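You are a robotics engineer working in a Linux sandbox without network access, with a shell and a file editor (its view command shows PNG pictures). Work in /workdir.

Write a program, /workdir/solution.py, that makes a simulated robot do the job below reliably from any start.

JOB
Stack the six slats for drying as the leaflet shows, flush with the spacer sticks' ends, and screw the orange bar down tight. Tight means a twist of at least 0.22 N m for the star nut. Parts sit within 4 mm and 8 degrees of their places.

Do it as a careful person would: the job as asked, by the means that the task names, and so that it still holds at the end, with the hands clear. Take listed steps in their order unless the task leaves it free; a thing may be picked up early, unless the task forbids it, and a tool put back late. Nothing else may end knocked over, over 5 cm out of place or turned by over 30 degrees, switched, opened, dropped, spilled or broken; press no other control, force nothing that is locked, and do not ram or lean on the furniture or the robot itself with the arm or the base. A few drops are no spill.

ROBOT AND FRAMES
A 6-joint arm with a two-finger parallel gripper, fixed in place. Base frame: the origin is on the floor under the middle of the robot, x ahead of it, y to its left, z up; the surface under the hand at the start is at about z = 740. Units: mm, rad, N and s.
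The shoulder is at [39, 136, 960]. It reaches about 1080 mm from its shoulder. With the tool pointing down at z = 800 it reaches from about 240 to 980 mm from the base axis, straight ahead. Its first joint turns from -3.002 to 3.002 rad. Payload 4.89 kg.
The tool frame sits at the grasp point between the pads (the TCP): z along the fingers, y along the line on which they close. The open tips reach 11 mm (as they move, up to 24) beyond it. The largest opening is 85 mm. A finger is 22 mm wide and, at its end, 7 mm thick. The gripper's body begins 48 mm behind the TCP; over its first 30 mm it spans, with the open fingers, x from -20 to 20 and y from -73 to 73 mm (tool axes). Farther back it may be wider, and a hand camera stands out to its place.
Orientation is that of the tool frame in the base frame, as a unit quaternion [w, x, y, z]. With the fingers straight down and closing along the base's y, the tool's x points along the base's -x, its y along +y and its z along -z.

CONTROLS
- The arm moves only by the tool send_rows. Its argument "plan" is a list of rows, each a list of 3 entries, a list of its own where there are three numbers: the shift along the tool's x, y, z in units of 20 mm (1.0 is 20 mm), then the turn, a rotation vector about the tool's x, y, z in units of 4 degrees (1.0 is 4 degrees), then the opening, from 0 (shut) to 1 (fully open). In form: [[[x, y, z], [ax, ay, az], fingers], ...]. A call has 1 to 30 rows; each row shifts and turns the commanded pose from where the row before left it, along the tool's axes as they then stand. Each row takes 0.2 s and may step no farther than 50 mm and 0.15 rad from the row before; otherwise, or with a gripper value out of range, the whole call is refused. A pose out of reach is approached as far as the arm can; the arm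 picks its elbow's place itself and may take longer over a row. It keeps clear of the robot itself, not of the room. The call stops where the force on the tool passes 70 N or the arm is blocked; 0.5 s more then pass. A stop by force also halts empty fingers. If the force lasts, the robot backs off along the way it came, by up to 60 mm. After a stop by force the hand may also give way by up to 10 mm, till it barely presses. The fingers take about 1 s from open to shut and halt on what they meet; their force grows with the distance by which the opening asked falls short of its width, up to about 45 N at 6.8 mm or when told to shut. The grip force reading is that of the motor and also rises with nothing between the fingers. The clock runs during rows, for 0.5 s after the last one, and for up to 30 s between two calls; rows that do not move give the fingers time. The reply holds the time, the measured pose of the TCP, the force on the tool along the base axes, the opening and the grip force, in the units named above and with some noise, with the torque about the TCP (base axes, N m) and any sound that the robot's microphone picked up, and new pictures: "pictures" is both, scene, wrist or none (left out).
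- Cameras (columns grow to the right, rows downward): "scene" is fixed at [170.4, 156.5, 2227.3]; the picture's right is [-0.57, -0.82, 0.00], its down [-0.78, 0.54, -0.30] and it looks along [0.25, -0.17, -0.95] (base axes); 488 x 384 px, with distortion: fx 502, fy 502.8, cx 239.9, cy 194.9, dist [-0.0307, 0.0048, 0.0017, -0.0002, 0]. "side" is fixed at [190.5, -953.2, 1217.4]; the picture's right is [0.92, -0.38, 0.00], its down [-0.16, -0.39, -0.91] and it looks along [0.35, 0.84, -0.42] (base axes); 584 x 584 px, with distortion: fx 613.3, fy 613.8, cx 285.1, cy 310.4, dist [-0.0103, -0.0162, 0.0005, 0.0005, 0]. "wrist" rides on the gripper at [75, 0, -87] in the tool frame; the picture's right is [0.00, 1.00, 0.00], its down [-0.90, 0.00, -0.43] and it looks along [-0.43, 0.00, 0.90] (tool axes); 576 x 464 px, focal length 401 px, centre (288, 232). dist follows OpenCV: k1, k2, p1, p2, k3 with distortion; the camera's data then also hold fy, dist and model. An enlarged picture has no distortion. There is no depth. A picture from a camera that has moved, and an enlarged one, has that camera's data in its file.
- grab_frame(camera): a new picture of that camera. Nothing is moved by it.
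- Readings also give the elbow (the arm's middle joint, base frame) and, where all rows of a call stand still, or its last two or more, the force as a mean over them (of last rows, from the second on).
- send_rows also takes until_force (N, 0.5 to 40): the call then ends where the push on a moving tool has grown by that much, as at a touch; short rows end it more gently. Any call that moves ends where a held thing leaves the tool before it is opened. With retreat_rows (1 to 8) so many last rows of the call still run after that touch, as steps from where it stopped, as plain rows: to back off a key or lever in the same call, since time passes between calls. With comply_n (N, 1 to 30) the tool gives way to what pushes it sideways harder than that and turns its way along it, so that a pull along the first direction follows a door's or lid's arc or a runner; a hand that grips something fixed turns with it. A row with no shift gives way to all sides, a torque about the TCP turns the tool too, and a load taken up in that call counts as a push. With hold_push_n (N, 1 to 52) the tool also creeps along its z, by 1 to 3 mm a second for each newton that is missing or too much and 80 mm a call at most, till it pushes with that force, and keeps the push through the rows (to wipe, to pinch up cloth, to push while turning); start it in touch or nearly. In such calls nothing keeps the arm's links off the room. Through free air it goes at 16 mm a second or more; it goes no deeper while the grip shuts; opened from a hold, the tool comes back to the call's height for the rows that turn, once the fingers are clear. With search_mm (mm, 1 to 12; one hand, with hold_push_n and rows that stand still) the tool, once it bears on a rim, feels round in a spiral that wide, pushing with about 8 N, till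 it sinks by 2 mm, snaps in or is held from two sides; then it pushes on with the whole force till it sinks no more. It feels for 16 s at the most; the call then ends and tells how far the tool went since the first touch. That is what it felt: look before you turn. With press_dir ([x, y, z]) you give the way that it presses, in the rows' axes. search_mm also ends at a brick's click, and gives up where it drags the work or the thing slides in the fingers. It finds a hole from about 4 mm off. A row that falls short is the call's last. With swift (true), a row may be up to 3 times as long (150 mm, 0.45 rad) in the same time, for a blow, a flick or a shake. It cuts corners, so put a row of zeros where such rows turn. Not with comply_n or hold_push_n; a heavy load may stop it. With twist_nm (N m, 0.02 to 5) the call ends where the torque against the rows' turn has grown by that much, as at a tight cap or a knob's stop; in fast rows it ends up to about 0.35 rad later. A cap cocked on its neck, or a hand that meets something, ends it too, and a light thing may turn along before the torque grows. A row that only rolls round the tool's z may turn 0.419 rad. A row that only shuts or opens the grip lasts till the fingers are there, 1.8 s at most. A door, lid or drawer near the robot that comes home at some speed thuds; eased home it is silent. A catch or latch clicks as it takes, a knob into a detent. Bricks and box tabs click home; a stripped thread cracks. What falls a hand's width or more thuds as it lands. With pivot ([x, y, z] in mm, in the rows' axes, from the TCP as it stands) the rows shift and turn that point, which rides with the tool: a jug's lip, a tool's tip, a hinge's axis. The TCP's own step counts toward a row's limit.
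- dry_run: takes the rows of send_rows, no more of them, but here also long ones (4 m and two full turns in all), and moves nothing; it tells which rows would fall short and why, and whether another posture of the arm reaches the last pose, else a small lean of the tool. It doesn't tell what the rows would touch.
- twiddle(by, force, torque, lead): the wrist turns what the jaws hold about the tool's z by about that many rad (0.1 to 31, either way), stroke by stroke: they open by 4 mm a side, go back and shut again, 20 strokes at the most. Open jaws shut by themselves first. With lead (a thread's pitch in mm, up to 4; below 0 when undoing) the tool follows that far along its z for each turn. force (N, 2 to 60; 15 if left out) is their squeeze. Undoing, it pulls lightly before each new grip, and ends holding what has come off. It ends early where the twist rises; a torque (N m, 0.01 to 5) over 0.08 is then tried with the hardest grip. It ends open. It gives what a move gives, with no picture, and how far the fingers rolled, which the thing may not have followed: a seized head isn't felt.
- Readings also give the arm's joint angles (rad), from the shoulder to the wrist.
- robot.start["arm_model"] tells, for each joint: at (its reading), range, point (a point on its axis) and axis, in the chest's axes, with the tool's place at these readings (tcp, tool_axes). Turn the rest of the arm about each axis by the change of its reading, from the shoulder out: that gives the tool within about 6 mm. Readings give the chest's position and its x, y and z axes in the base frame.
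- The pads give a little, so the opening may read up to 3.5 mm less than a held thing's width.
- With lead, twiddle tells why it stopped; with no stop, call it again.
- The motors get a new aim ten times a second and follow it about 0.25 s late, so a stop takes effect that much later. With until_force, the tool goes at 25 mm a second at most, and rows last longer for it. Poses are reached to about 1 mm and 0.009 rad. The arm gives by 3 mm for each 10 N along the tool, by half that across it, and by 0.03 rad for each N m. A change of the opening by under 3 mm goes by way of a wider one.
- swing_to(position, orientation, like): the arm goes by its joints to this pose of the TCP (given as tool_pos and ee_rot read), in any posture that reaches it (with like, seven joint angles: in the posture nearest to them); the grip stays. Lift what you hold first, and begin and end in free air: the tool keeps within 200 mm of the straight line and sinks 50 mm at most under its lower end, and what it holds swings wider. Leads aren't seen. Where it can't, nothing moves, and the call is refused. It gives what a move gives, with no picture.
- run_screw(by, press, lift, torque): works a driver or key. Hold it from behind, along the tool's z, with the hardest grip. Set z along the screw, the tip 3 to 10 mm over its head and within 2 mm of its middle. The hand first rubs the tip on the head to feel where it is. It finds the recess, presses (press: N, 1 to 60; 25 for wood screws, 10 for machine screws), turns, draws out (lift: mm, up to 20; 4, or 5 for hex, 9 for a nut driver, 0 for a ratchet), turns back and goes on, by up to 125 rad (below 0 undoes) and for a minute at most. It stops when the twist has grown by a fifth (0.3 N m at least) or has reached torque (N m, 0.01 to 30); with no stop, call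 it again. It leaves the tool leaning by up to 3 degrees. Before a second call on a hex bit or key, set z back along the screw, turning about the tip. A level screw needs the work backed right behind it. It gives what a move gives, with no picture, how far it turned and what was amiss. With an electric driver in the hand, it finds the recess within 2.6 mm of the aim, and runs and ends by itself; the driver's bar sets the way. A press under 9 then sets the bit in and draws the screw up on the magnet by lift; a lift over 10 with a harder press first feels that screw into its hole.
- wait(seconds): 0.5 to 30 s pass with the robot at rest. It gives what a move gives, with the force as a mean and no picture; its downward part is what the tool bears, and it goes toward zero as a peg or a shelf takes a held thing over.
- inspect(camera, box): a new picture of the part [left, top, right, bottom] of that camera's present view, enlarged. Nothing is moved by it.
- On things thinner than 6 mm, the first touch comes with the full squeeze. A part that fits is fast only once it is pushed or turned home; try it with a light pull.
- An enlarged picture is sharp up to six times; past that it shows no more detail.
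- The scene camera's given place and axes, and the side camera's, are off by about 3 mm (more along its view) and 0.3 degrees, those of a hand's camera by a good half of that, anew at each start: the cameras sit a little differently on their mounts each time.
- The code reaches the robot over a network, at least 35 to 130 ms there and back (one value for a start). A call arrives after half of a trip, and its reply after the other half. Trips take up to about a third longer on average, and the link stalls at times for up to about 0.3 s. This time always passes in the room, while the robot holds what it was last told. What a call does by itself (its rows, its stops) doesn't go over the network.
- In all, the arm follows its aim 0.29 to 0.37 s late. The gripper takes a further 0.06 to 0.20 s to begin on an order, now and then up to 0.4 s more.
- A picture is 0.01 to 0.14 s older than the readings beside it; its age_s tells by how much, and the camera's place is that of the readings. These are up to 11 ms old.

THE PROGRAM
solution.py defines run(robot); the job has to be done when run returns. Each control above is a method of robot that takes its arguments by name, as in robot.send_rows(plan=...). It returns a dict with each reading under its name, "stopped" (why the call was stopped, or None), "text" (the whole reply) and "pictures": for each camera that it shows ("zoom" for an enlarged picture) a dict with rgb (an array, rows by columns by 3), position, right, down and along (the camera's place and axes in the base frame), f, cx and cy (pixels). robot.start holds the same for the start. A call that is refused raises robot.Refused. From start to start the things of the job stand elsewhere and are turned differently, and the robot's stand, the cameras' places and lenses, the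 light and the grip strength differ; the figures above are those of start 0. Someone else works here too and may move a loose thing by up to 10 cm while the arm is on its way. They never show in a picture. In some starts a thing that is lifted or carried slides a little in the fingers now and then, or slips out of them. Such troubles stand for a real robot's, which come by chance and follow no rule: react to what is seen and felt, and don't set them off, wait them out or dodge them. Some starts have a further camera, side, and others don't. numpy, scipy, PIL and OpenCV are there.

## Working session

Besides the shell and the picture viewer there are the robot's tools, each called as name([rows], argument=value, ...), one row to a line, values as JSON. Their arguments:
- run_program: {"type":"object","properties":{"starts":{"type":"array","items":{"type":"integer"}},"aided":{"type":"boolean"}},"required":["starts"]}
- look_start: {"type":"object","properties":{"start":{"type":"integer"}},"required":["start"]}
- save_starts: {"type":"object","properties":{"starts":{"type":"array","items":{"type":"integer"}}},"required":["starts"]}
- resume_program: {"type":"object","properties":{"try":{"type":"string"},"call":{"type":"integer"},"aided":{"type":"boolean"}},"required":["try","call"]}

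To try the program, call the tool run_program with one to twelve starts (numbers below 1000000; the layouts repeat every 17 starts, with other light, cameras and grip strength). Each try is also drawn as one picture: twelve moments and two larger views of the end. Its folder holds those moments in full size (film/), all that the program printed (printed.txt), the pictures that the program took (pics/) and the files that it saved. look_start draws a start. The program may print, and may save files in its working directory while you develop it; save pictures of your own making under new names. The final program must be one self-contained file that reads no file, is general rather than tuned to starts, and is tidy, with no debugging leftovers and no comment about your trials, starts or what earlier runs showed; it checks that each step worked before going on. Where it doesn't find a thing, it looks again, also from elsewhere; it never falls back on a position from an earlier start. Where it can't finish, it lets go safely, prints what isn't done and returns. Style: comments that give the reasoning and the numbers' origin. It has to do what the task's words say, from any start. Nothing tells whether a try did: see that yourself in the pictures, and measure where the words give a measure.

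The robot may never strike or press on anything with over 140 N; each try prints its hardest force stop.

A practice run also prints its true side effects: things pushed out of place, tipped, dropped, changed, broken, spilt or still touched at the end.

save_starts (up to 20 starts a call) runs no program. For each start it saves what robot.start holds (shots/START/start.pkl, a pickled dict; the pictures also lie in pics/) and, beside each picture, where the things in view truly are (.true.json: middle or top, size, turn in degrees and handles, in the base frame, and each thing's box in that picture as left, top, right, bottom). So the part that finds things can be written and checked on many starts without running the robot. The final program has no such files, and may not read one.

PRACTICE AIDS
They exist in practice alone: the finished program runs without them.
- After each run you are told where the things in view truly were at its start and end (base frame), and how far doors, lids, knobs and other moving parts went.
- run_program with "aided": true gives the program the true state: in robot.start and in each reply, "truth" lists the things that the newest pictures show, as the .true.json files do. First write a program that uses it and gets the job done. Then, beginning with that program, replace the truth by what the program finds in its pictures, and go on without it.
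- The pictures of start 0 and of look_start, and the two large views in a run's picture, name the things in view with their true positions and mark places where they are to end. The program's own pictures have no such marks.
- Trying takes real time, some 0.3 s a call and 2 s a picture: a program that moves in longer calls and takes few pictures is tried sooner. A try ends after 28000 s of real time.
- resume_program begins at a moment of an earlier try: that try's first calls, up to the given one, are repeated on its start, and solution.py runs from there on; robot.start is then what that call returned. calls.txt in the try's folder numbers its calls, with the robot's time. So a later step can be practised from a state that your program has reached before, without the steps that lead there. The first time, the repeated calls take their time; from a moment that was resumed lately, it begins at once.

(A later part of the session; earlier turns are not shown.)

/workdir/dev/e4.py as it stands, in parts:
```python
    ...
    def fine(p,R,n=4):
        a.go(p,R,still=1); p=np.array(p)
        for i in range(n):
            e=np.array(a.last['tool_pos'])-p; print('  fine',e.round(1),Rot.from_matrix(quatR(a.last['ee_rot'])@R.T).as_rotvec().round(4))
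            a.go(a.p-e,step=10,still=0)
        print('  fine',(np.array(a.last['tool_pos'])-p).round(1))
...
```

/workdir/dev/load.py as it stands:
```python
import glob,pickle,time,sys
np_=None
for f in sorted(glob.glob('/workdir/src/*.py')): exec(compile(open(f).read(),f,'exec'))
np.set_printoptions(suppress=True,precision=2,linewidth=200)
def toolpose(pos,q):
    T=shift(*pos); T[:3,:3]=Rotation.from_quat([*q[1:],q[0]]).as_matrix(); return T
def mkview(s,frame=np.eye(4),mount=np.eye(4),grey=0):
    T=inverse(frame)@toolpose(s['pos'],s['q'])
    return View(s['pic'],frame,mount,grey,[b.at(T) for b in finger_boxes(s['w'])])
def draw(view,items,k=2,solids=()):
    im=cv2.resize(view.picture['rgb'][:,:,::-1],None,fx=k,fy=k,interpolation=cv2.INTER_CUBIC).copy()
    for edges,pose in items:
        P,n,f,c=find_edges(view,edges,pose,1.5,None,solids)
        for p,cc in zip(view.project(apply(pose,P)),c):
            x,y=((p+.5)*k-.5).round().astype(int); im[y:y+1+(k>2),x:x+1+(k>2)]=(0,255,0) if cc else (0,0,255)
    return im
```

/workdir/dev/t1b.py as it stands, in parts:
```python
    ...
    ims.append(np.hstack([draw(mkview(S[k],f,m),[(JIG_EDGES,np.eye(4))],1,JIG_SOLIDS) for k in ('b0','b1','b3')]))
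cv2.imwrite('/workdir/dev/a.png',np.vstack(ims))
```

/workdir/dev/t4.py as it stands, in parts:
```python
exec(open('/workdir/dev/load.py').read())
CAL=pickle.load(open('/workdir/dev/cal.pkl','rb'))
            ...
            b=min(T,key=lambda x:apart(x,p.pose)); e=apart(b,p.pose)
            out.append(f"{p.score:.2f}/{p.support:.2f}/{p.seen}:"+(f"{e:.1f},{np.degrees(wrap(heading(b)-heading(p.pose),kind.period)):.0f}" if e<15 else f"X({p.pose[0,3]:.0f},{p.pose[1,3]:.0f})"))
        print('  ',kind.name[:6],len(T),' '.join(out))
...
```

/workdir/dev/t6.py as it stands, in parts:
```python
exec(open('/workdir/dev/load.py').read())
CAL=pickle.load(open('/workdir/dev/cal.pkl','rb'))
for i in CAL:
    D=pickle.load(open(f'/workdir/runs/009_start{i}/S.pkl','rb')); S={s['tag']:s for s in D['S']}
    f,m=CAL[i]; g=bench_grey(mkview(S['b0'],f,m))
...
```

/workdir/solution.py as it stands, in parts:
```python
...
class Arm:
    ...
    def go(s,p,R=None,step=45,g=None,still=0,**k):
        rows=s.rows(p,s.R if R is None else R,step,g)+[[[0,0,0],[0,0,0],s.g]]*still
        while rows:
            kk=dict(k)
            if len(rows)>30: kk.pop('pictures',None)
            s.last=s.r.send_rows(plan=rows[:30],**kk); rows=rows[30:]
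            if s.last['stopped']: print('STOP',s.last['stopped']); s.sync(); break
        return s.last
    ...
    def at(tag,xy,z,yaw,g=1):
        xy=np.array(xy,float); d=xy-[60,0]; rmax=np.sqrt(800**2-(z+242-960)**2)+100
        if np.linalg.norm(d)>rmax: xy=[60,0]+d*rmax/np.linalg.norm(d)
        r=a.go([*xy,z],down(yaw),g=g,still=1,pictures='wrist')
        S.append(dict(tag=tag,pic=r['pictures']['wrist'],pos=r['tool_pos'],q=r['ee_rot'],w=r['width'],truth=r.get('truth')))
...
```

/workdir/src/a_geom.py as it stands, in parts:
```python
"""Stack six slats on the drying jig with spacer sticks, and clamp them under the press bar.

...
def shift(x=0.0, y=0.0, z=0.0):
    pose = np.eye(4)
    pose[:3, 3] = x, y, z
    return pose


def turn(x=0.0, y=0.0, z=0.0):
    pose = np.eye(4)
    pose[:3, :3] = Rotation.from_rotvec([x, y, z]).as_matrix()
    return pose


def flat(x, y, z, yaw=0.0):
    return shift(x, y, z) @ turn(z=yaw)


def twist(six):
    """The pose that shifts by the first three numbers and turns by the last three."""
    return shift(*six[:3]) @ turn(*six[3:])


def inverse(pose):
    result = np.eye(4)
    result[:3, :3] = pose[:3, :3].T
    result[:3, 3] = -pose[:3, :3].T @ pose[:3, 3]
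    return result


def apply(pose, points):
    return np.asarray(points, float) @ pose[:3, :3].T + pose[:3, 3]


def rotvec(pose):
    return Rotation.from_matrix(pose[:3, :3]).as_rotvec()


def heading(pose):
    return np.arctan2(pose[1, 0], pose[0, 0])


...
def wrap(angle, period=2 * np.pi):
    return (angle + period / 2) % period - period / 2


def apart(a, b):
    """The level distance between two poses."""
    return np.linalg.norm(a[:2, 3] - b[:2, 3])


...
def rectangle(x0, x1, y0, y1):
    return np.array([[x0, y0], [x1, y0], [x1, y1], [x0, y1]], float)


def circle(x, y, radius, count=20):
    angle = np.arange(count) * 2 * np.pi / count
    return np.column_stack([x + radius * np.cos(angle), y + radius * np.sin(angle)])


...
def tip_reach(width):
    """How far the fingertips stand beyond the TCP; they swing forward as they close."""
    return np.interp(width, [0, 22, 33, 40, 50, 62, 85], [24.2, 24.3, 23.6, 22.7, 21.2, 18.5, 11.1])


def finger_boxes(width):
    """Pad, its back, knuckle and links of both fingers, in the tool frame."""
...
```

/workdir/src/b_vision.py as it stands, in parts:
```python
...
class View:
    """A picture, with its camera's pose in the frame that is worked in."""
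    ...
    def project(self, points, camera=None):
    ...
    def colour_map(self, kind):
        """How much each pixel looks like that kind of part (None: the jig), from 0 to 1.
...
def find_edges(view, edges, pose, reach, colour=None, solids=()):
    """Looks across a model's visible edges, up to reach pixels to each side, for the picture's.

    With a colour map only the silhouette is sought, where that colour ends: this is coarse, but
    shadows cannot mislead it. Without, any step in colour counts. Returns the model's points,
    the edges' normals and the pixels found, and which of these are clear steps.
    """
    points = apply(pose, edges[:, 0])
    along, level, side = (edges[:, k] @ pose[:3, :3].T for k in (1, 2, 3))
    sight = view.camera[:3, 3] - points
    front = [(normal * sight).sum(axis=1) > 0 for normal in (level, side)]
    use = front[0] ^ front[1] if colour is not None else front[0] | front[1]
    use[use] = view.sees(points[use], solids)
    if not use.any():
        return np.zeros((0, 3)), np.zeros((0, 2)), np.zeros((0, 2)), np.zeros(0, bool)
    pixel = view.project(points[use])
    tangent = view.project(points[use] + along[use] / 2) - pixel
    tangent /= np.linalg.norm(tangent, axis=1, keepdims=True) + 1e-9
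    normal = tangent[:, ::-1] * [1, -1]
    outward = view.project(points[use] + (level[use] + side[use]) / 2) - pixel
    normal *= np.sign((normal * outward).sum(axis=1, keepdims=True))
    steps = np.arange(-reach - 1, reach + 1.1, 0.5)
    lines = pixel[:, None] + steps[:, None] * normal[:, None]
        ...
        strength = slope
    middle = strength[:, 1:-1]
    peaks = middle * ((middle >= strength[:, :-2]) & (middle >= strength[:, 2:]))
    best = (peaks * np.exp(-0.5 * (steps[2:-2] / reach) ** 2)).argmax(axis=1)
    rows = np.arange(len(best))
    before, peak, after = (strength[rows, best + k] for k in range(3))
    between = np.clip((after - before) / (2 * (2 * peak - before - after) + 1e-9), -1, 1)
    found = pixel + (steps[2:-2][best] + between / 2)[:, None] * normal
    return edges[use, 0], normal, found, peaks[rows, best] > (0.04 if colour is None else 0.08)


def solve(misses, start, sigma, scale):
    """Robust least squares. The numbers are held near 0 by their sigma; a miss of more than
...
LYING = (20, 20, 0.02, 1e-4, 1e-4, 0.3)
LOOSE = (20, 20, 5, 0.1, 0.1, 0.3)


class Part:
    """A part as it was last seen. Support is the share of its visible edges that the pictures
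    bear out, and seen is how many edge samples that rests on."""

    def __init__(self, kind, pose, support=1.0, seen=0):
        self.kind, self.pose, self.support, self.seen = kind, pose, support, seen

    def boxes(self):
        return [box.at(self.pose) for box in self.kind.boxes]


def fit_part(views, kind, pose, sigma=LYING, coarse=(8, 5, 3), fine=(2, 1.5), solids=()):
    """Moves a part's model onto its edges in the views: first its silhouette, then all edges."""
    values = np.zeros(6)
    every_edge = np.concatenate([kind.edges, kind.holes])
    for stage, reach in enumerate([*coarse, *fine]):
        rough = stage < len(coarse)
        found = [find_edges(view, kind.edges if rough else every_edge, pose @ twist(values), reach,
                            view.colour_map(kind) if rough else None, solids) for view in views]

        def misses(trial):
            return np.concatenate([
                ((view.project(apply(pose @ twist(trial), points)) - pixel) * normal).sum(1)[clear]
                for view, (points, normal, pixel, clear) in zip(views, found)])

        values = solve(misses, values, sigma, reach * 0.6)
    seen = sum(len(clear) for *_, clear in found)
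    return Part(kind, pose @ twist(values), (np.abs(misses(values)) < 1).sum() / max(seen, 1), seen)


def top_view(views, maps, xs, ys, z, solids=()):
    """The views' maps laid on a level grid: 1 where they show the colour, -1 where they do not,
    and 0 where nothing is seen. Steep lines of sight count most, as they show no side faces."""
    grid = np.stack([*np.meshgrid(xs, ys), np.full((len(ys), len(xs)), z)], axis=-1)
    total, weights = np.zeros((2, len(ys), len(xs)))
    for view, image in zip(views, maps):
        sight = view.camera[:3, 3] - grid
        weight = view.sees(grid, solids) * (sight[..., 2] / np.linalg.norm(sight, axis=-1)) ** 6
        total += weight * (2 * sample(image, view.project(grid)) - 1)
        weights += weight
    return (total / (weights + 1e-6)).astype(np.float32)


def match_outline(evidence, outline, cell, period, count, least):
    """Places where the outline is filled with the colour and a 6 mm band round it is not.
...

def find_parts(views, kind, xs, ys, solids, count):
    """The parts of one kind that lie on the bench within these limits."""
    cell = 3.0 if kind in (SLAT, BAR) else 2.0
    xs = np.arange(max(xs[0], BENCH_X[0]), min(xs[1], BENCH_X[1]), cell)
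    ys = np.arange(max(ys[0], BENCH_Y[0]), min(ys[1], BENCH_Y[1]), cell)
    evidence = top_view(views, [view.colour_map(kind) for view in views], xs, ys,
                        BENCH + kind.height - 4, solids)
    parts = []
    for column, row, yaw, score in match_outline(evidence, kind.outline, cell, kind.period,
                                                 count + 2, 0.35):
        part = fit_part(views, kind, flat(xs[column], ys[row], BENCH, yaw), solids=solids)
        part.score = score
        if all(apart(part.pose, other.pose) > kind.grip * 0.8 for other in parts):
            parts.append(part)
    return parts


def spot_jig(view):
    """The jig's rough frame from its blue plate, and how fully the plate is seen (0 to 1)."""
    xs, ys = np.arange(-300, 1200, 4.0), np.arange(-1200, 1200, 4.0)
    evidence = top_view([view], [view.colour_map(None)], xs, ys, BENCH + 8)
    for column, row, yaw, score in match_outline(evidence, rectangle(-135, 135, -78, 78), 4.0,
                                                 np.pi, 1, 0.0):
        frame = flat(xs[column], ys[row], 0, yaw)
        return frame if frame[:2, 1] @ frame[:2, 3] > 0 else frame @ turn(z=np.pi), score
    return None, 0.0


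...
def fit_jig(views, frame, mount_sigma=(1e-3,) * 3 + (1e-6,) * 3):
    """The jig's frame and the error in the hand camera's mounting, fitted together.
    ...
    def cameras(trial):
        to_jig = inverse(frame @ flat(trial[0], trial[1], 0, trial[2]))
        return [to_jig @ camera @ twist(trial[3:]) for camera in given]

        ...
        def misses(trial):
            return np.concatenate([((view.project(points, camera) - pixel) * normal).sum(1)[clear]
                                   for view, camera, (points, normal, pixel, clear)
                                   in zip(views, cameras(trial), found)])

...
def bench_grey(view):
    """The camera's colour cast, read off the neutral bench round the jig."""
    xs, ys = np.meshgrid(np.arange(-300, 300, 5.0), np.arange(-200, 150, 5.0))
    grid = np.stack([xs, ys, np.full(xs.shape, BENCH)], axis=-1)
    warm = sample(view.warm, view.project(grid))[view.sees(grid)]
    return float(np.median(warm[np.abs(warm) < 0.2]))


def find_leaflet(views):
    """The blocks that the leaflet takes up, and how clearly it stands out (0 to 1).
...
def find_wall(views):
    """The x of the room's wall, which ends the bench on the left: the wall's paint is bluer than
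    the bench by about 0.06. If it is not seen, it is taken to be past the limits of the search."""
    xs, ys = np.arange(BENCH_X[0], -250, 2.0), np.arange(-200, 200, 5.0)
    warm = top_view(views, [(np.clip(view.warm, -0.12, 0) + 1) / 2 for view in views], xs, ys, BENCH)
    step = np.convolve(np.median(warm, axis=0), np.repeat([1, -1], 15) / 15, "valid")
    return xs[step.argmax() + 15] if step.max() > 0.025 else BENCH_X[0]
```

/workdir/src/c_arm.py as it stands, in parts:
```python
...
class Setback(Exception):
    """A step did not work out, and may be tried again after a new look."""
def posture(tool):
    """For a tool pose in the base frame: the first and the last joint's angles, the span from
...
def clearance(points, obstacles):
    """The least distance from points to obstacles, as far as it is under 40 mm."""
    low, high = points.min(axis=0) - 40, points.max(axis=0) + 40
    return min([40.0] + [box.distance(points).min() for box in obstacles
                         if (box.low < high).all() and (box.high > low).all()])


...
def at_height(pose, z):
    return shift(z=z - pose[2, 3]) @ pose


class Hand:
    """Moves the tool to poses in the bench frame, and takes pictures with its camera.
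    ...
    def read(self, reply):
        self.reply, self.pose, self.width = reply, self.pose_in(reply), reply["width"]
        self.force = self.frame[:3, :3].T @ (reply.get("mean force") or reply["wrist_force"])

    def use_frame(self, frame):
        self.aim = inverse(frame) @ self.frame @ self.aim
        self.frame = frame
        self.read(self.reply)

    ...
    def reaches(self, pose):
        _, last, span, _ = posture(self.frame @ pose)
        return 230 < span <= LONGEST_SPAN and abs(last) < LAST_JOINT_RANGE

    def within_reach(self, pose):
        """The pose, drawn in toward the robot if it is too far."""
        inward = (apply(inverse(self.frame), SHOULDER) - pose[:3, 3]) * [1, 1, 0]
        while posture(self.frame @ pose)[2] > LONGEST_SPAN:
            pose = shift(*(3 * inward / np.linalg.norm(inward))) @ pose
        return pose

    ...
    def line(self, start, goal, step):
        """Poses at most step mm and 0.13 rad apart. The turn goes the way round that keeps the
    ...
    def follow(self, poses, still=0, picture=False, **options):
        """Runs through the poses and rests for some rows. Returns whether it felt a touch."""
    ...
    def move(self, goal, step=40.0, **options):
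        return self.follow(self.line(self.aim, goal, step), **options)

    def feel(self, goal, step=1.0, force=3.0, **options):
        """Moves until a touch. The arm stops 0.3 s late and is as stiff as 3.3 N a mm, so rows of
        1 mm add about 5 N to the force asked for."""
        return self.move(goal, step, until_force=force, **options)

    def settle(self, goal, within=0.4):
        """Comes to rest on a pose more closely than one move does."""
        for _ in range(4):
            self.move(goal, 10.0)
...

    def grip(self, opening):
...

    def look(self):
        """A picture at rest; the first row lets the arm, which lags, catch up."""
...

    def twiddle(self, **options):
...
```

```bash
cd /workdir && python3 - <<'E'
p='/workdir/src/b_vision.py'; s=open(p).read()
i=s.index('class Part:'); j=s.index('def top_view')
s=s[:i]+'''class Part:
    """A part as it was last seen, with the share of its edges that the pictures bore out."""

    def __init__(self, kind, pose, support=1.0):
        self.kind, self.pose, self.support = kind, pose, support

    def boxes(self):
        return [box.at(self.pose) for box in self.kind.boxes]


def fit_part(views, kind, pose, sigma=LYING, coarse=(8, 5, 3), fine=(2, 1.5), solids=()):
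    """Moves a part's model onto its edges in the views: first its silhouette, then all edges."""
    values = np.zeros(6)
    every_edge = np.concatenate([kind.edges, kind.holes])
    for stage, reach in enumerate([*coarse, *fine]):
        rough = stage < len(coarse)
        found = [find_edges(view, kind.edges if rough else every_edge, pose @ twist(values), reach,
                            view.colour_map(kind) if rough else None, solids) for view in views]

        def misses(trial):
            return np.concatenate([
                ((view.project(apply(pose @ twist(trial), edges[:, 0])) - pixel) * normal).sum(1)[clear]
                for view, (edges, normal, pixel, clear) in zip(views, found)])

        values = solve(misses, values, sigma, reach * 0.6)
    # The long sides fit wherever the part has slid along them, so ends and holes count apart.
    edges, clear = (np.concatenate([item[k] for item in found]) for k in (0, 3))
    good = clear.copy()
    good[clear] = np.abs(misses(values)) < 0.7 * fine[-1]
    crosswise = np.abs(edges[:, 1, 1]) > 0.6
    shares = [good[group].mean() for group in (crosswise, ~crosswise) if group.sum() >= 5]
    return Part(kind, pose @ twist(values), min(shares, default=0.0))


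'''+s[j:]
s=s.replace("return edges[use, 0], normal,","return edges[use], normal,")
s=s.replace("return np.zeros((0, 3)), np.zeros((0, 2))","return edges[use], np.zeros((0, 2))")
s=s.replace("Returns the model's points,\n    the edges' normals and the pixels found,","Returns the model's samples,\n    their normals in the picture and the pixels found,")
s=s.replace('''            return np.concatenate([((view.project(points, camera) - pixel) * normal).sum(1)[clear]
                                   for view, camera, (points, normal, pixel, clear)
                                   in zip(views, cameras(trial), found)])''','''            return np.concatenate([
                ((view.project(edges[:, 0], camera) - pixel) * normal).sum(1)[clear]
                for view, camera, (edges, normal, pixel, clear) in zip(views, cameras(trial), found)])''')
i=s.index('def find_parts'); j=s.index('def spot_jig')
s=s[:i]+'''def find_parts(views, kind, count, solids, z=BENCH):
    """Up to count parts of one kind that lie level at this height, the surest first."""
    cell = 3.0 if kind in (SLAT, BAR) else 2.0
    xs, ys = np.arange(*BENCH_X, cell), np.arange(*BENCH_Y, cell)
    evidence = top_view(views, [view.colour_map(kind) for view in views], xs, ys,
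                        z + kind.height - 4, solids)
    rated = []
    for column, row, yaw, score in match_outline(evidence, kind.outline, cell, kind.period,
                                                 count + 2, 0.35):
        part = fit_part(views, kind, flat(xs[column], ys[row], z, yaw), solids=solids)
        # True parts rate over 0.4; shadows and the leaflet's drawings stay under 0.3.
        if score * part.support > 0.33 and all(apart(part.pose, other.pose) > kind.grip * 0.8
                                               for _, other in rated):
            rated.append((score * part.support, part))
    return [part for _, part in sorted(rated, key=lambda item: -item[0])[:count]]


'''+s[j:]
s=s.replace('''LOOSE = (20, 20, 5, 0.1, 0.1, 0.3)
''','''LOOSE = (20, 20, 5, 0.1, 0.1, 0.3)
GRIPPED = (5, 0.5, 3, 0.01, 0.1, 0.01)      # flat pads leave it free only in their own plane
''')
open(p,'w').write(s)
p='/workdir/dev/load.py'; s=open(p).read()
s=s.replace("view.project(apply(pose,P))","view.project(apply(pose,P[:,0]))")
open(p,'w').write(s)
E
cat > src/d_job.py <<'E'


# ------------------------------------------------------------------------------------ grasps

class Grasp:
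    """A way to take a part, which is the tool's pose in the part's frame.

    The plain grasp is upright and square to the part. Near the wall or at the end of the arm's
    reach the hand leans about its closing line (pitch) or across it (roll), or stands askew and
    lets the closing pads turn the part. The fingertips end at floor mm over the part's foot.
    """

    def __init__(self, kind, floor, way, back, pitch, skew, roll, slack):
        def pose(skew, roll):
            attitude = turn(z=skew) @ DOWN @ turn(y=pitch) @ turn(x=roll)
            tip, half = tip_reach(kind.grip), kind.grip / 2 + 7 + slack
            lowest = apply(attitude, np.insert(rectangle(-11, 11, -half, half), 2, tip, 1))[:, 2].min()
            pad = apply(attitude, [0, 0, tip - 6])
            return turn(z=way) @ shift(back - pad[0], -pad[1], floor - lowest) @ attitude

        self.tool, self.skew = pose(skew, roll), skew if kind is STICK else 0.0
        self.held = inverse(pose(0.0, 0.0))
        across = 38.0 if kind is NUT else kind.grip / np.cos(skew) + 22 * abs(np.tan(skew))
        self.opening = across + 2 * slack
        usual, leeway = GRIP_PLACE[kind]
        self.plain = pitch == 0 and skew == 0 and abs(back - usual) <= leeway
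        self.cost = (np.degrees(abs(pitch) + 0.7 * abs(skew) + 2 * abs(roll)) - slack
                     + 0.25 * abs(back - usual) + (0 if self.plain else 30))


# How far beyond its middle, as the camera sees it, a part is held, and by how much that may
# vary. The stick's hole must stay clear of the palm (20 mm) and the rod (4 mm); the bar is held
# so that one of its holes is in view.
GRIP_PLACE = {SLAT: (0, 20), STICK: (29, 0), BAR: (-18, 9), NUT: (0, 0)}


@functools.lru_cache(maxsize=None)
def grasps(kind, floor):
    """The ways to take a part, the best first."""
    backs = {SLAT: (0, -20, 20, -60, 60), STICK: (29, 0, -29, -48, 48), BAR: (-18, -27, -9, 20),
             NUT: (0,)}[kind]
    skews = {STICK: (0, -20, 20, -35, 35, -50, 50), NUT: (0, -15, 15, 30)}.get(kind, (0,))
    rolls = (0, -4, 4, -8, 8) if kind in (SLAT, BAR) else (0,)
    pitches = (0, -12, 12, -22, 22, -32, 32, -42, 42)
    return sorted((Grasp(kind, floor, way, back, *np.radians(angles), slack)
                   for way in np.arange(0, 6.2, kind.period) for back in backs
                   for angles in itertools.product(pitches, skews, rolls) for slack in (5, 3)),
                  key=lambda grasp: grasp.cost)


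# --------------------------------------------------------------------------------------- job

class Step:
    """A part's place in the stack; floor is the fingertips' height over its foot."""

    def __init__(self, kind, target, floor):
        self.kind, self.target, self.floor = kind, target, floor
        self.part = None

    def error(self, part):
        return (apart(part.pose, self.target),
                abs(wrap(heading(part.pose) - heading(self.target), self.kind.period)))


def leaflet_steps():
    steps = []
    for course in range(3):
        z = BEARER_TOP + course * COURSE
        steps += [Step(SLAT, flat(0, y, z), 2.5) for y in (SLAT_Y, -SLAT_Y)]
        if course < 2:
            # Beside the end wall the lowest stick is held high, for the knuckles' sake.
            steps += [Step(STICK, flat(x, 0, z + SLAT.height, np.pi / 2),
                           5.5 if course == 0 and x < 0 else 2.5) for x in (-ROD_X, ROD_X)]
    z += SLAT.height
    steps.append(Step(BAR, flat(0, 0, z), 2.0))
    return steps + [Step(NUT, flat(x, 0, z + BAR.height), 7.0) for x in (-ROD_X, ROD_X)]


def upright(x, y, z, yaw=np.pi / 2):
    return flat(x, y, z, yaw) @ DOWN


# From 320 mm over the bench the hand camera sees about 580 x 600 mm, mostly ahead of itself.
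SURVEY = [(-270, -195), (-290, 40), (0, -60), (380, 40), (450, -195), (90, -195)]
SURVEY_Z = BENCH + 320.0
TIGHT = 0.35                    # N m: the 0.22 asked for, and a margin for the reading's noise


class Job:
    def __init__(self, robot):
        self.robot, self.hand = robot, Hand(robot)
        self.steps = leaflet_steps()
        self.room = []          # the wall and the leaflet
        self.loose = []
        self.held = None        # with its pose in the tool's frame
        self.tight = False

    def solids(self, but=None):
        parts = self.loose + [step.part for step in self.steps if step.part]
        return (self.room + JIG_SOLIDS + [PLATE]
                + [box for part in parts if part is not but for box in part.boxes()])

    # ------------------------------------------------------------------------------ travel

    def route(self, start, goal):
        """Poses from start to goal that keep hand and load clear of the wall and the leaflet:
        straight if that is free, else by way of points over the bench's open front part."""
        hand = self.hand

        def room_at(pose):
            room = hand.room(pose, hand.width, self.room)
            if self.held:
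                room = min(room, clearance(apply(pose @ self.held.pose, self.held.kind.points),
                                           self.room))
            return room if abs(posture(hand.frame @ pose)[1]) < 3.0 else -1.0

        def over(pose, x, y):
            return shift(x - pose[0, 3], y - pose[1, 3]) @ pose

        def length(corners):
            return sum(apart(a, b) + 20 for a, b in zip(corners, corners[1:]))

        spots = list(itertools.product((-300, -150, 0, 150, 300), (-150, -30, 70)))
        ways = [[start, goal]]
        ways += [[start, over(end, *spot), goal] for spot in spots for end in (start, goal)]
        ways += [[start, over(start, *a), over(goal, *b), goal] for a in spots for b in spots]
        needed = min(12.0, room_at(start) - 1, room_at(goal) - 1)
        for corners in sorted(ways, key=length):
            poses = [hand.within_reach(pose) for a, b in zip(corners, corners[1:])
                     for pose in hand.line(a, b, 36.0)]
            if all(room_at(pose) >= needed for pose in poses):
                return poses
        raise Setback("no free way for the hand")

    def rising(self):
        """The way up to carrying height: straight at first, then inward if reach demands it."""
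        hand = self.hand
        if hand.aim[2, 3] > CARRY_Z - 1:
            return [hand.aim]
        clear = at_height(hand.aim, min(hand.aim[2, 3] + 40, CARRY_Z))
        return (hand.line(hand.aim, clear, 14.0)
                + hand.line(clear, hand.within_reach(at_height(clear, CARRY_Z)), 30.0))

    def travel(self, goal):
        up = self.rising()
        above = self.hand.within_reach(at_height(goal, max(goal[2, 3], CARRY_Z)))
        down = self.hand.line(above, goal, 30.0) if goal[2, 3] < CARRY_Z - 1 else []
        self.hand.follow(up + self.route(up[-1], above) + down)

    def look_from(self, pose):
        self.travel(pose)
        return self.hand.look()

    # ------------------------------------------------------------------------------ finding

    def find_jig(self):
        """Takes the bench frame from the jig. The arm may hide it from the scene camera, so
        that is asked again with the hand drawn back to either side."""
        hand = self.hand
        for place in (None, (300, -330), (330, 330), (520, -100)):
            if place:
                hand.use_frame(np.eye(4))
                hand.move(upright(*place, SURVEY_Z + 40, 0.0))
            frame, score = spot_jig(View(self.robot.grab_frame(camera="scene")["pictures"]["scene"]))
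            if score < 0.45:
                continue
            hand.use_frame(frame)
            view = self.look_from(upright(0, -60, SURVEY_Z))
            # The end wall, blue like the plate, draws the rough match up to 25 mm toward itself.
            rough = spot_jig(view)[0]
            frame, _, support = max((fit_jig([view], rough @ shift(x)) for x in (0, 8, 16, 24, -8)),
                                    key=lambda fit: fit[2])
            if support > 0.55:
                hand.use_frame(hand.frame @ frame)
                hand.grey = bench_grey(hand.view(hand.reply))
                return
        raise Setback("the jig is not to be seen")

    def survey_pictures(self, nudge=0.0):
        replies = []
        for x, y in SURVEY:
            self.look_from(upright(x + nudge, y - nudge, SURVEY_Z))
            replies.append(self.hand.reply)
        return replies

    def find_room(self, views):
        leaflet, clear = find_leaflet(views[1:4])
        if clear < 0.5:
            raise Setback("the leaflet is not to be seen")
        wall = find_wall(views[:2])
        self.room = leaflet + [Box((wall - 300, wall), (-1500, 1000), (0, 2500))]

    def calibrate(self, high):
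        """Measures the jig and the hand camera's mounting, given to about 1.7 mm and 0.17
        degrees, closely enough for holes with 0.75 mm of play."""
        views = [high] + [self.look_from(upright(*pose)) for pose in (
            (0, -100, 920), (-45, 0, 960, 0.0), (0, -15, 940), (45, 0, 960, np.pi))]
        frame, mount, support = fit_jig(views, np.eye(4), (1.0,) * 3 + (0.002,) * 3)
        if support < 0.65:
            raise Setback("the jig's edges do not fit its model")
        self.hand.use_frame(self.hand.frame @ frame)
        self.hand.mount = self.hand.mount @ mount

    def prepare(self):
        self.find_jig()
        replies = self.survey_pictures()
        views = [self.hand.view(reply) for reply in replies]
        self.find_room(views)
        self.calibrate(views[2])
        views = [self.hand.view(reply) for reply in replies]
        self.find_room(views)
        self.find_loose(views)

    def wanted(self, kind):
        return sum(step.kind is kind and not step.part for step in self.steps)

    def find_loose(self, views):
        self.loose = []
        solids = self.solids()
        self.loose = [part for kind in KINDS if self.wanted(kind)
                      for part in find_parts(views, kind, self.wanted(kind), solids)]

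    def survey(self, nudge=0.0):
        self.hand.opening = 85.0
        self.find_loose([self.hand.view(reply) for reply in self.survey_pictures(nudge)])

    # ------------------------------------------------------------------------------ taking

    def best_grasp(self, part, floor, plain=False):
        """The first grasp with 2 mm of room, or else the tight one with the most. Returns it
        with a rating, the lower the better."""
        hand = self.hand
        others = self.solids(but=part)
        obstacles = others + part.boxes() + [Box((-900, 900), (-900, 900), (0, BENCH - 2))]
        best = (np.inf, None)
        for grasp in grasps(part.kind, floor):
            tool = part.pose @ grasp.tool
            if (plain and not grasp.plain) or grasp.cost >= best[0]:
                break
            if grasp.opening > 85 or not hand.reaches(shift(z=45) @ tool):
                continue
            room = hand.room(tool, grasp.opening, obstacles)
            if grasp.skew and room > -1:
                pivot = shift(tool[0, 3], tool[1, 3])
                room = min([room] + [clearance(apply(
                    pivot @ turn(z=share * grasp.skew) @ inverse(pivot) @ part.pose,
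                    part.kind.points), others) for share in (0.3, 0.6, 1.0)])
            rating = grasp.cost + 25 * max(0.0, 2 - room)
            if room > -1 and rating < best[0]:
                best = (rating, grasp)
        return best

    def take(self, part, floor):
        """Looks at the part from 60 mm over the grasp, and takes it where it then lies."""
        hand, kind = self.hand, part.kind
        for _ in range(3):
            grasp = self.best_grasp(part, floor)[1]
            if not grasp:
                raise Setback(f"no room for the fingers at the {kind.name}")
            hand.opening = grasp.opening
            above = hand.within_reach(shift(z=60) @ part.pose @ grasp.tool)
            if apart(hand.aim, above) < 25 and abs(rotvec(inverse(hand.aim) @ above)).max() < 0.3:
                hand.move(above)
            else:
                self.travel(above)
            seen = fit_part([hand.look()], kind, part.pose, coarse=(20, 12, 6, 3), fine=(3, 2),
                            solids=self.solids(but=part))
            if seen.support < 0.45:
                raise Setback(f"the {kind.name} is not where it was")
            moved = np.abs(apply(seen.pose, kind.points) - apply(part.pose, kind.points)).max()
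            part.pose = seen.pose
            if moved < 4:
                break
        tool = part.pose @ grasp.tool
        hand.move(shift(z=28) @ tool, 16.0)
        hand.settle(shift(z=28) @ tool, 0.8)
        if hand.feel(tool, 2.5, 6.0):
            raise Setback(f"the fingers met something at the {kind.name}")
        hand.settle(tool, 0.8)
        hand.grip(0.0)
        if not kind.grip - 4.5 < hand.width < kind.grip + (6 if kind is NUT else 2):
            hand.grip(grasp.opening)
            raise Setback(f"the fingers did not close on the {kind.name}")
        self.loose.remove(part)
        self.held = Part(kind, grasp.held)
        return grasp

    def measure_held(self):
        """Finds where the part sits in the fingers, in which it may have slid."""
        hand, kind = self.hand, self.held.kind
        hand.look()
        view = View(hand.reply["pictures"]["wrist"], hand.frame @ hand.pose, hand.mount, hand.grey,
                    finger_boxes(hand.width))
        best = fit_part([view], kind, self.held.pose, GRIPPED, (), (8, 5, 3, 2.5))
        if best.support < 0.7:
            best = max([best] + [
                fit_part([view], kind, self.held.pose @ shift(x, 0, z) @ turn(y=pitch), GRIPPED, (),
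                         (10, 5, 3, 2.5))
                for x in ((0,) if kind is SLAT else (-8, -4, 0, 4, 8)) for z in (0, -4)
                for pitch in (0, -0.12, 0.12)], key=lambda part: part.support)
        if best.support < 0.45:
            raise Setback(f"the {kind.name} is not seen in the fingers")
        self.held = best

    def let_go(self):
        """Opens by 3.5 mm a side, and returns the part where it was let go."""
        part = Part(self.held.kind, self.hand.pose @ self.held.pose)
        self.hand.grip(max(self.hand.width, part.kind.grip) + 7)
        self.held = None
        return part

    def put_aside(self):
        """Lays the held part on the nearest free place where a plain grasp can take it."""
        hand, kind = self.hand, self.held.kind
        now = hand.pose @ self.held.pose
        solids = self.solids()
        places = [flat(x, y, BENCH, yaw) for x in range(-360, 481, 30) for y in range(-180, 121, 30)
                  for yaw in (heading(now), np.pi / 2, -np.pi / 2)]
        for place in sorted(places, key=lambda place: apart(place, now)):
            tool = place @ inverse(self.held.pose)
            if (hand.reaches(at_height(tool, CARRY_Z))
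                    and posture(hand.frame @ upright(*place[:2, 3], CARRY_Z))[2] < LONGEST_SPAN - 50
                    and clearance(apply(place, kind.points), solids) > 30
                    and hand.room(tool, hand.width + 10, solids) > 10):
                break
        else:
            raise Setback(f"no free place for the {kind.name}")
        self.travel(shift(z=35) @ tool)
        self.measure_held()
        tool = place @ inverse(self.held.pose)
        if hand.feel(shift(z=5) @ tool, 2.5):
            raise Setback("something lies on the free place")
        hand.feel(shift(z=-2) @ tool)
        self.let_go()
        self.loose.append(Part(kind, place))

    # ------------------------------------------------------------------------------ placing

    def plan_place(self, step):
        """The part's target, turned whichever of its equal ways suits the hand, and the gap
        over it at which the hand has room to open: 0 except beside the end wall."""
        hand, solids = self.hand, self.solids()
        options = []
        for way in np.arange(0, 6.2, step.kind.period):
            target = step.target @ turn(z=way)
            tool = target @ inverse(self.held.pose)
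            if hand.reaches(at_height(tool, CARRY_Z)):
                last = posture(hand.frame @ tool)[1]
                options += [(gap, abs(last), target) for gap in range(13)
                            if hand.room(shift(z=gap) @ tool, step.kind.grip + 7, solids) > 0.7][:1]
        if not options:
            raise Setback(f"the {step.kind.name} cannot be placed as it is held")
        gap, _, target = min(options, key=lambda option: option[:2])
        return target, gap

    def lay_slat(self, target):
        """Its ends are out of the camera's view, so the slat is lowered 12 mm short of its place
        and felt against the end wall, which is 3 mm past that place."""
        hand = self.hand
        tool = target @ inverse(self.held.pose)
        hand.move(shift(x=12) @ hand.aim)
        if hand.feel(shift(12, 0, 4) @ tool, 3.5, 4.0):
            raise Setback("the slat met something on its way down")
        hand.settle(shift(12, 0, 4) @ tool)
        if not hand.feel(shift(-20, 0, 4) @ tool, 0.9):
            raise Setback("the slat did not reach the end wall")
        tool = shift(hand.pose[0, 3] + 2.7 - tool[0, 3]) @ tool
        hand.settle(shift(z=3) @ tool)
        hand.feel(shift(z=-4) @ tool, 0.8)

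    def thread(self, target, end, seated):
        """Lowers the held part over the rods, its foot to the height end or to a touch below
        seated. On the way it yields to a rod's sideways push; where it catches, at a rod's top
        or the end of its thread, it tries places in rings round the aim."""
        hand = self.hand
        rings = [circle(0, 0, radius, count) for radius, count in ((0.9, 6), (1.8, 8), (3.0, 10))]
        tries, aim, offset, foot = 0, np.zeros(2), np.zeros(2), ROD_TOP + 3

        def tool(z):
            return shift(*(aim + offset)) @ at_height(target, z) @ inverse(self.held.pose)

        hand.settle(tool(foot), 0.3)
        hand.follow([], still=4)
        free = hand.force
        while foot > end:
            goal = max(end, foot - 9)
            touched = hand.feel(tool(goal), 1.0, 3.5, still=3)
            foot = (hand.pose @ self.held.pose)[2, 3] if touched else goal
            if touched and foot < seated:
                return
            if touched:
                places = np.concatenate(rings if foot > ROD_TOP - 3 else rings[:1] * 2)
                if tries >= len(places):
                    raise Setback(f"the {self.held.kind.name} does not go over the rod")
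                offset, tries, foot = places[tries], tries + 1, foot + 1.5
                hand.move(shift(z=1.5) @ hand.aim)
                self.measure_held()
                hand.settle(tool(foot), 0.3)
            else:
                push = (hand.force - free)[:2]
                # The arm gives by 0.15 mm for each N; a little more frees the hole's wall.
                aim = aim + offset + (np.clip(0.25 * push, -1, 1) if np.linalg.norm(push) > 1 else 0)
                tries, offset = 0, np.zeros(2)

    def screw_down(self, step):
        """Centres the open fingers on the nut, which sits on the rod's tip, and turns it home."""
        hand = self.hand
        foot = step.part.pose[2, 3]
        hand.settle(upright(step.target[0, 3], 0, foot + step.floor + tip_reach(NUT.grip),
                            heading(hand.aim @ DOWN)))
        for _ in range(4):
            if "rose to the torque" in hand.twiddle(by=31, force=15, lead=1.25, torque=TIGHT):
                step.part.pose = step.target
                return
        raise Setback("the star nut does not come tight")

    def place(self, step):
        hand, z = self.hand, step.target[2, 3]
        target, _ = self.plan_place(step)
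        self.travel(at_height(target @ inverse(self.held.pose), CARRY_Z))
        self.measure_held()
        target, gap = self.plan_place(step)
        if step.kind is SLAT:
            self.lay_slat(target)
        elif step.kind is NUT:
            self.thread(target, z, ROD_TOP - 4)
        else:
            self.thread(target, z + gap if gap else z - 4, z + gap + 2.5)
        step.part = self.let_go()
        if step.kind is NUT:
            self.screw_down(step)
        else:
            step.part.pose = target

    def inspect(self, step):
        """Looks along the course just worked on, from over its near end. A part that is not
        well within the 4 mm and 8 degrees allowed counts as loose again."""
        hand, kind = self.hand, step.kind
        top = step.target[2, 3] + kind.height
        yaw = np.round(heading(hand.aim @ DOWN) / (np.pi / 2)) * np.pi / 2
        view = self.look_from(flat(0, 0, max(CARRY_Z, top + 125), yaw)
                              @ shift(75 - kind.outline[:, 0].max() - 5) @ DOWN)
        for other in self.steps:
            if other.part and other.target[2, 3] == step.target[2, 3]:
                seen = fit_part([view], kind, other.part.pose, coarse=(), fine=(6, 4, 2, 2),
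                                solids=self.solids(but=other.part))
                other.part.pose, other.part.support = seen.pose, seen.support

    # ------------------------------------------------------------------------------ the whole

    def do(self, step):
        rated = [(self.best_grasp(part, step.floor)[0], k) for k, part in enumerate(self.loose)
                 if part.kind is step.kind]
        if not rated:
            raise Setback(f"no {step.kind.name} is to be seen")
        if self.take(self.loose[min(rated)[1]], step.floor).plain:
            self.place(step)
            self.inspect(step)
        else:
            self.put_aside()

    def recover(self, count):
        """Frees the hand after a setback, and looks over the bench anew."""
        hand = self.hand
        if self.held:
            hand.follow([], still=3)
            if hand.width > self.held.kind.grip - 6:
                self.put_aside()
            self.held = None
        hand.follow(self.rising())
        self.survey(25.0 * (count % 3))

    def work(self):
        self.prepare()
        setbacks = 0
        while any(not step.part for step in self.steps):
            try:
                self.do(next(step for step in self.steps if not step.part))
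            except Setback as setback:
                setbacks += 1
                print(f"Trying again: {setback}.")
                if setbacks > 5:
                    raise
                self.recover(setbacks)


def run(robot):
    job = Job(robot)
    try:
        job.work()
        print("Done.")
    except (Setback, robot.Refused) as trouble:
        print(f"Not finished: {trouble}.")
E
cat > dev/tail.py <<'E'


# ======== development only
import pickle as _pk, time as _tm, traceback as _tb
np.set_printoptions(suppress=True,precision=1,linewidth=200)
_LOG=open('log.txt','w'); _REC=[]; _G={}
def _log(*a): print(f"[{_G['job'].hand.reply.get('t',0):.0f}]" if 'job' in _G else '',*a,file=_LOG,flush=True)
def _six(T): return f"({T[0,3]:.1f},{T[1,3]:.1f},{T[2,3]:.1f}|{np.degrees(rotvec(T)).round(1)})"
_NAME={'slat':'fresh sawn slat'}
def _truth(kind,pose):
    h=_G['job'].hand; T=[t for t in (h.reply.get('truth') or []) if t['name']==_NAME.get(kind.name,kind.name)]
    if not T: return ''
    c=pose@shift(z=kind.height/2); t=min(T,key=lambda t:np.linalg.norm(apply(inverse(h.frame),t['centre'])-c[:3,3]))
    return f"truth-est {apply(inverse(h.frame),t['centre'])-c[:3,3]} yaw {np.degrees(wrap(np.radians(t.get('yaw',0))-heading(h.frame@c),kind.period)):.1f} tilt {t.get('tilt')}"
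class _Rob:
    def __init__(s,r): s._r=r; s.start=r.start; s.Refused=r.Refused; _REC.append(('start',{},r.start))
    def __getattr__(s,n):
        def f(**k):
            r=getattr(s._r,n)(**k); _REC.append((n,k,r))
            if n=='twiddle': _log('  twiddle',k,'|',' '.join(l for l in r['text'].split('\n') if 'rolled' in l or 'stopped' in l or 'sound' in l),r['tool_pos'][2],r['width'])
            elif 'sound' in r.get('text',''): _log('  SOUND',[l for l in r['text'].split('\n') if 'sound' in l])
            return r
        return f
def _wrap(cls,name,after):
    old=getattr(cls,name)
    def new(s,*a,**k):
        try: r=old(s,*a,**k)
        except Setback as e:
            if not getattr(e,'said',0): _log('SETBACK in',name,e,'call',len(_REC)-1,_six(_G['job'].hand.pose)); e.said=1
            raise
        after(s,r,*a,**k); return r
    setattr(cls,name,new)
_wrap(Job,'calibrate',lambda s,r,*a:_log('frame',_six(s.hand.frame),'mount',_six(s.hand.mount),'grey',round(s.hand.grey,2)))
_wrap(Job,'find_loose',lambda s,r,*a:_log('loose',' '.join(f"{p.kind.name.split()[-1]}({p.pose[0,3]:.0f},{p.pose[1,3]:.0f},{p.pose[2,3]:.0f};{p.support:.2f})" for p in s.loose)))
_wrap(Job,'take',lambda s,r,p,*a:_log('TOOK',p.kind.name,_six(p.pose),f"cost {r.cost:.0f} plain {r.plain} w {s.hand.width} F {s.hand.reply['grasp_force']} call {len(_REC)-1}"))
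_wrap(Job,'measure_held',lambda s,r:_log('  held',_six(DOWN@s.held.pose),f"sup {s.held.support:.2f}",_truth(s.held.kind,s.hand.pose@s.held.pose),'call',len(_REC)-1))
_wrap(Job,'let_go',lambda s,r:_log('  let go',_six(r.pose)))
_wrap(Job,'inspect',lambda s,r,st:[_log('  seen',_six(o.part.pose),f"sup {o.part.support:.2f}",_truth(o.kind,o.part.pose),'call',len(_REC)-1) for o in s.steps if o.part and o.target[2,3]==st.target[2,3]])
for _n in ('do','recover','prepare','place','put_aside'): _wrap(Job,_n,lambda *a,**k:None)
def _feel(s,r,goal,*a,**k):
    j=_G['job']
    if j.held and (r or k.get('still')): _log('    feel',r,_six(s.pose@j.held.pose),'err',(s.pose-goal)[:2,3],'F',s.force)
_wrap(Hand,'feel',_feel)
_oi=Job.__init__
def _ni(s,r): _oi(s,r); _G['job']=s
Job.__init__=_ni
_run=run
def run(robot):
    try: _run(_Rob(robot))
    except Exception: print(_tb.format_exc()[-1500:])
    _log('END'); _pk.dump(_REC,open('rec.pkl','wb'))
E
cat > dev/build.sh <<'E'
cd /workdir; if [ "$1" = final ]; then cat src/*.py > solution.py; else cat src/*.py dev/tail.py > solution.py; fi; python3 -m py_compile solution.py; python3 -m pyflakes solution.py 2>/dev/null; wc -l solution.py
E
sh dev/build.sh; sed -i 's/find_parts(V,kind,BENCH_X.*/find_parts(V,kind,CNT[kind],JIG_SOLIDS+[PLATE]):/; s/{p.score:.2f}\/{p.support:.2f}\/{p.seen}/{p.support:.2f}/' dev/t4.py; python3 dev/t4.py
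```

```text
1273 solution.py
start 0 -0.02
   slat 6 0.94:0.7,-0 0.76:0.6,-0 0.69:0.7,-0 0.70:0.9,0 0.78:0.1,-0 0.76:0.4,-0
   press  1 0.61:0.5,0
   spacer 4 0.92:0.9,0 0.92:0.3,-0 0.92:0.4,0 0.89:0.0,-0
   star n 2 0.87:0.4,-0 0.82:0.4,-1
   t 5.7
start 3 -0.03
   slat 6 0.93:1.5,-0 0.80:0.6,0 0.83:0.4,-0 0.81:1.0,0 0.77:0.5,-0 0.80:1.0,0
   press  1 0.69:0.6,0
   spacer 4 0.88:1.1,0 0.86:0.6,0 0.89:0.9,-0 0.69:1.0,0
   star n 2 0.85:0.4,-0 0.80:0.7,-0
   t 6.3
start 4 -0.0
   slat 6 0.90:0.8,-0 0.94:0.5,0 0.83:1.0,-0 0.76:0.2,0 0.78:0.9,0 0.73:0.6,0
   press  1 0.75:0.6,0
   spacer 4 0.96:0.4,1 0.96:1.0,0 0.95:0.5,-0 0.89:1.0,0
   star n 2 0.85:1.2,-1 0.87:0.5,-0
   t 5.0
start 5 -0.07
   slat 6 0.81:0.7,0 0.84:0.3,0 0.78:0.5,0 0.75:0.2,0 0.69:0.9,-0 0.73:0.3,-0
   press  1 0.73:0.2,0
   spacer 4 0.94:0.7,0 0.96:0.9,-0 0.97:0.5,-0 0.88:0.7,0
   star n 2 0.88:0.6,1 0.71:0.8,0
   t 5.5
start 8 -0.06
   slat 6 0.91:1.3,0 0.88:1.0,0 0.92:0.5,0 0.78:0.9,-0 0.75:0.3,-0 0.75:0.2,-0
   press  1 0.69:0.3,-0
   spacer 4 0.97:0.5,0 0.95:0.7,-0 0.95:0.9,0 0.88:0.4,0
   star n 2 0.85:0.4,0 0.78:1.0,-1
   t 6.9
start 11 0.0
   slat 6 0.87:0.4,-0 0.87:0.9,-0 0.84:0.1,-0 0.79:0.6,0 0.84:0.8,-0 0.66:0.7,-0
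   press  1 0.79:1.6,0
   spacer 4 0.98:0.7,-0 0.96:0.8,0 0.86:0.7,-0 0.88:0.9,-0
   star n 2 0.90:0.7,0 0.81:0.3,0
   t 5.8
start 14 -0.06
   slat 6 0.84:0.4,0 0.88:0.3,-0 0.69:0.9,0 0.76:0.4,-0 0.72:0.2,0 0.53:0.3,-0
   press  1 0.63:1.7,0
   spacer 4 0.89:1.2,-0 0.86:0.6,-0 0.78:1.1,1 0.76:0.9,-0
   star n 2 0.89:0.7,0 0.84:0.5,-1
   t 5.4
start 15 -0.09
   slat 6 0.90:0.5,-0 0.85:0.9,-0 0.80:0.7,-0 0.86:0.8,-0 0.72:0.8,0 0.74:1.5,0
   press  1 0.70:1.1,0
   spacer 4 0.97:0.5,-0 0.85:0.5,0 0.87:0.2,1 0.87:0.2,-0
   star n 2 0.90:0.7,-0 0.83:1.2,-0
   t 5.2
```

```bash
cd /workdir && cat > dev/t7.py <<'E'
exec(open('/workdir/dev/load.py').read())
CAL=pickle.load(open('/workdir/dev/cal.pkl','rb'))
NAME={SLAT:'fresh sawn slat',STICK:'spacer stick',BAR:'press bar',NUT:'star nut'}
ims=[]; R={k:[] for k in KINDS}
for i in (0,4,8,11):
    D=pickle.load(open(f'/workdir/runs/009_start{i}/S.pkl','rb')); S={s['tag']:s for s in D['S']}
    f,m=CAL[i]; g=bench_grey(mkview(S['b0'],f,m))
    for s in D['S']:
      for kind in KINDS:
        if s['tag']!=NAME[kind].split()[-1]: continue
        v=mkview(s,f,m,g)
        T=[inverse(f)@flat(*t['centre'][:2],740,np.radians(t.get('yaw',0))) for t in D['T'] if t['name']==NAME[kind]]
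        b=min(T,key=lambda x:apart(x,v.camera))
        p=fit_part([v],kind,b,coarse=(20,12,6,3),fine=(3,2))
        print(i,kind.name,round(p.support,2),(inverse(b)@p.pose)[:3,3],end='; ')
        E,N,F,C=find_edges(v,np.concatenate([kind.edges,kind.holes]),p.pose,3)
        P=apply(p.pose,E[:,0]); px=v.project(P); sc=((v.project(P+E[:,3]@p.pose[:3,:3].T)-px)*N).sum(1)
        r=((F-px)*N).sum(1)/sc
        R[kind]+= [(*e[0],*e[3][:2],x) for e,x,c in zip(E,r,C) if c]
        if i in (4,) and kind in (BAR,NUT) and len(ims)<2:
            im=draw(v,[(np.concatenate([kind.edges,kind.holes]),p.pose)],3); c=(v.project(p.pose[:3,3])*3).astype(int)
            ims.append(im[:900,max(0,c[0]-450):][:,:900])
print()
for kind in KINDS:
    A=np.array(R[kind]); G={}
    for x,y,z,nx,ny,r in A:
        if kind is NUT: key=(round(np.hypot(x,y)),z)
        elif kind.holes.size and min(np.hypot(x-h,y) for h in (0,85,-85) if (h==0)==(kind is STICK))<6: key=('hole',z)
        else: key=('x',abs(x),z) if abs(nx)>.5 else ('y',abs(y),z)
        G.setdefault(key,[]).append(r)
    print(kind.name,'; '.join(f"{k} n{len(v)} {np.median(v):.2f}" for k,v in sorted(G.items(),key=str)).replace('np.float64',''))
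cv2.imwrite('/workdir/dev/a.png',np.hstack(ims))
E
python3 dev/t7.py
```

```text
0 slat 0.95 [-1.32 -0.57 -0.  ]; 0 slat 0.99 [-1.2  -0.53 -0.  ]; 0 spacer stick 0.98 [ 0.28  0.06 -0.  ]; 0 spacer stick 1.0 [ 0.15  0.12 -0.  ]; 0 press bar 0.49 [ 0.9  -0.22  0.01]; 0 star nut 0.56 [-0.14  0.38  0.  ]; 0 star nut 0.56 [0.15 0.44 0.  ]; 4 slat 1.0 [-0.1   0.23 -0.  ]; 4 slat 0.94 [-0.35 -0.16 -0.01]; 4 spacer stick 0.94 [-0.3  -0.16 -0.  ]; 4 spacer stick 1.0 [ 0.4   0.12 -0.  ]; 4 press bar 0.73 [-0.66 -0.05  0.01]; 4 star nut 0.68 [ 0.59 -0.45  0.  ]; 4 star nut 0.6 [ 0.1  -0.51  0.  ]; 8 slat 0.99 [ 0.11  0.25 -0.  ]; 8 slat 0.97 [ 0.52 -0.04 -0.01]; 8 spacer stick 0.99 [-0.69 -0.04  0.  ]; 8 spacer stick 0.97 [-0.46  0.24 -0.  ]; 8 press bar 0.62 [-0.33 -0.41  0.01]; 8 star nut 0.67 [ 0.29 -0.76  0.  ]; 11 slat 1.0 [ 0.42 -0.47 -0.01]; 11 slat 0.97 [ 0.41  0.16 -0.01]; 11 spacer stick 0.94 [-0.62  0.12 -0.  ]; 11 spacer stick 1.0 [ 0.25  0.51 -0.  ]; 11 press bar 0.53 [0.03 0.9  0.  ]; 11 star nut 0.72 [-0.42  0.69  0.  ]; 
slat ('x', (120.0), (15.0)) n211 -0.25; ('y', (25.0), (0.0)) n136 -0.36; ('y', (25.0), (15.0)) n1207 -0.20
press bar ('hole', (12.0)) n160 -0.02; ('x', (72.0), (0.0)) n134 -0.42; ('x', (72.0), (12.0)) n272 -0.08; ('x', (98.0), (0.0)) n129 0.01; ('x', (98.0), (12.0)) n344 0.08; ('y', (13.0), (12.0)) n384 0.95; ('y', (65.0), (12.0)) n128 -0.05
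spacer stick ('hole', (14.0)) n160 0.02; ('x', (65.0), (0.0)) n49 -0.01; ('x', (65.0), (14.0)) n112 -0.02; ('y', (11.0), (14.0)) n688 -0.23
star nut (15, (22.0)) n72 0.85; (15, (8.0)) n24 0.15; (16, (22.0)) n143 0.79; (16, (8.0)) n48 0.17; (17, (22.0)) n72 0.77; (17, (8.0)) n24 0.19; (18, (22.0)) n72 0.72; (18, (8.0)) n24 0.15; (19, (22.0)) n72 0.53; (19, (8.0)) n24 0.11; (4, (22.0)) n120 -0.17
```

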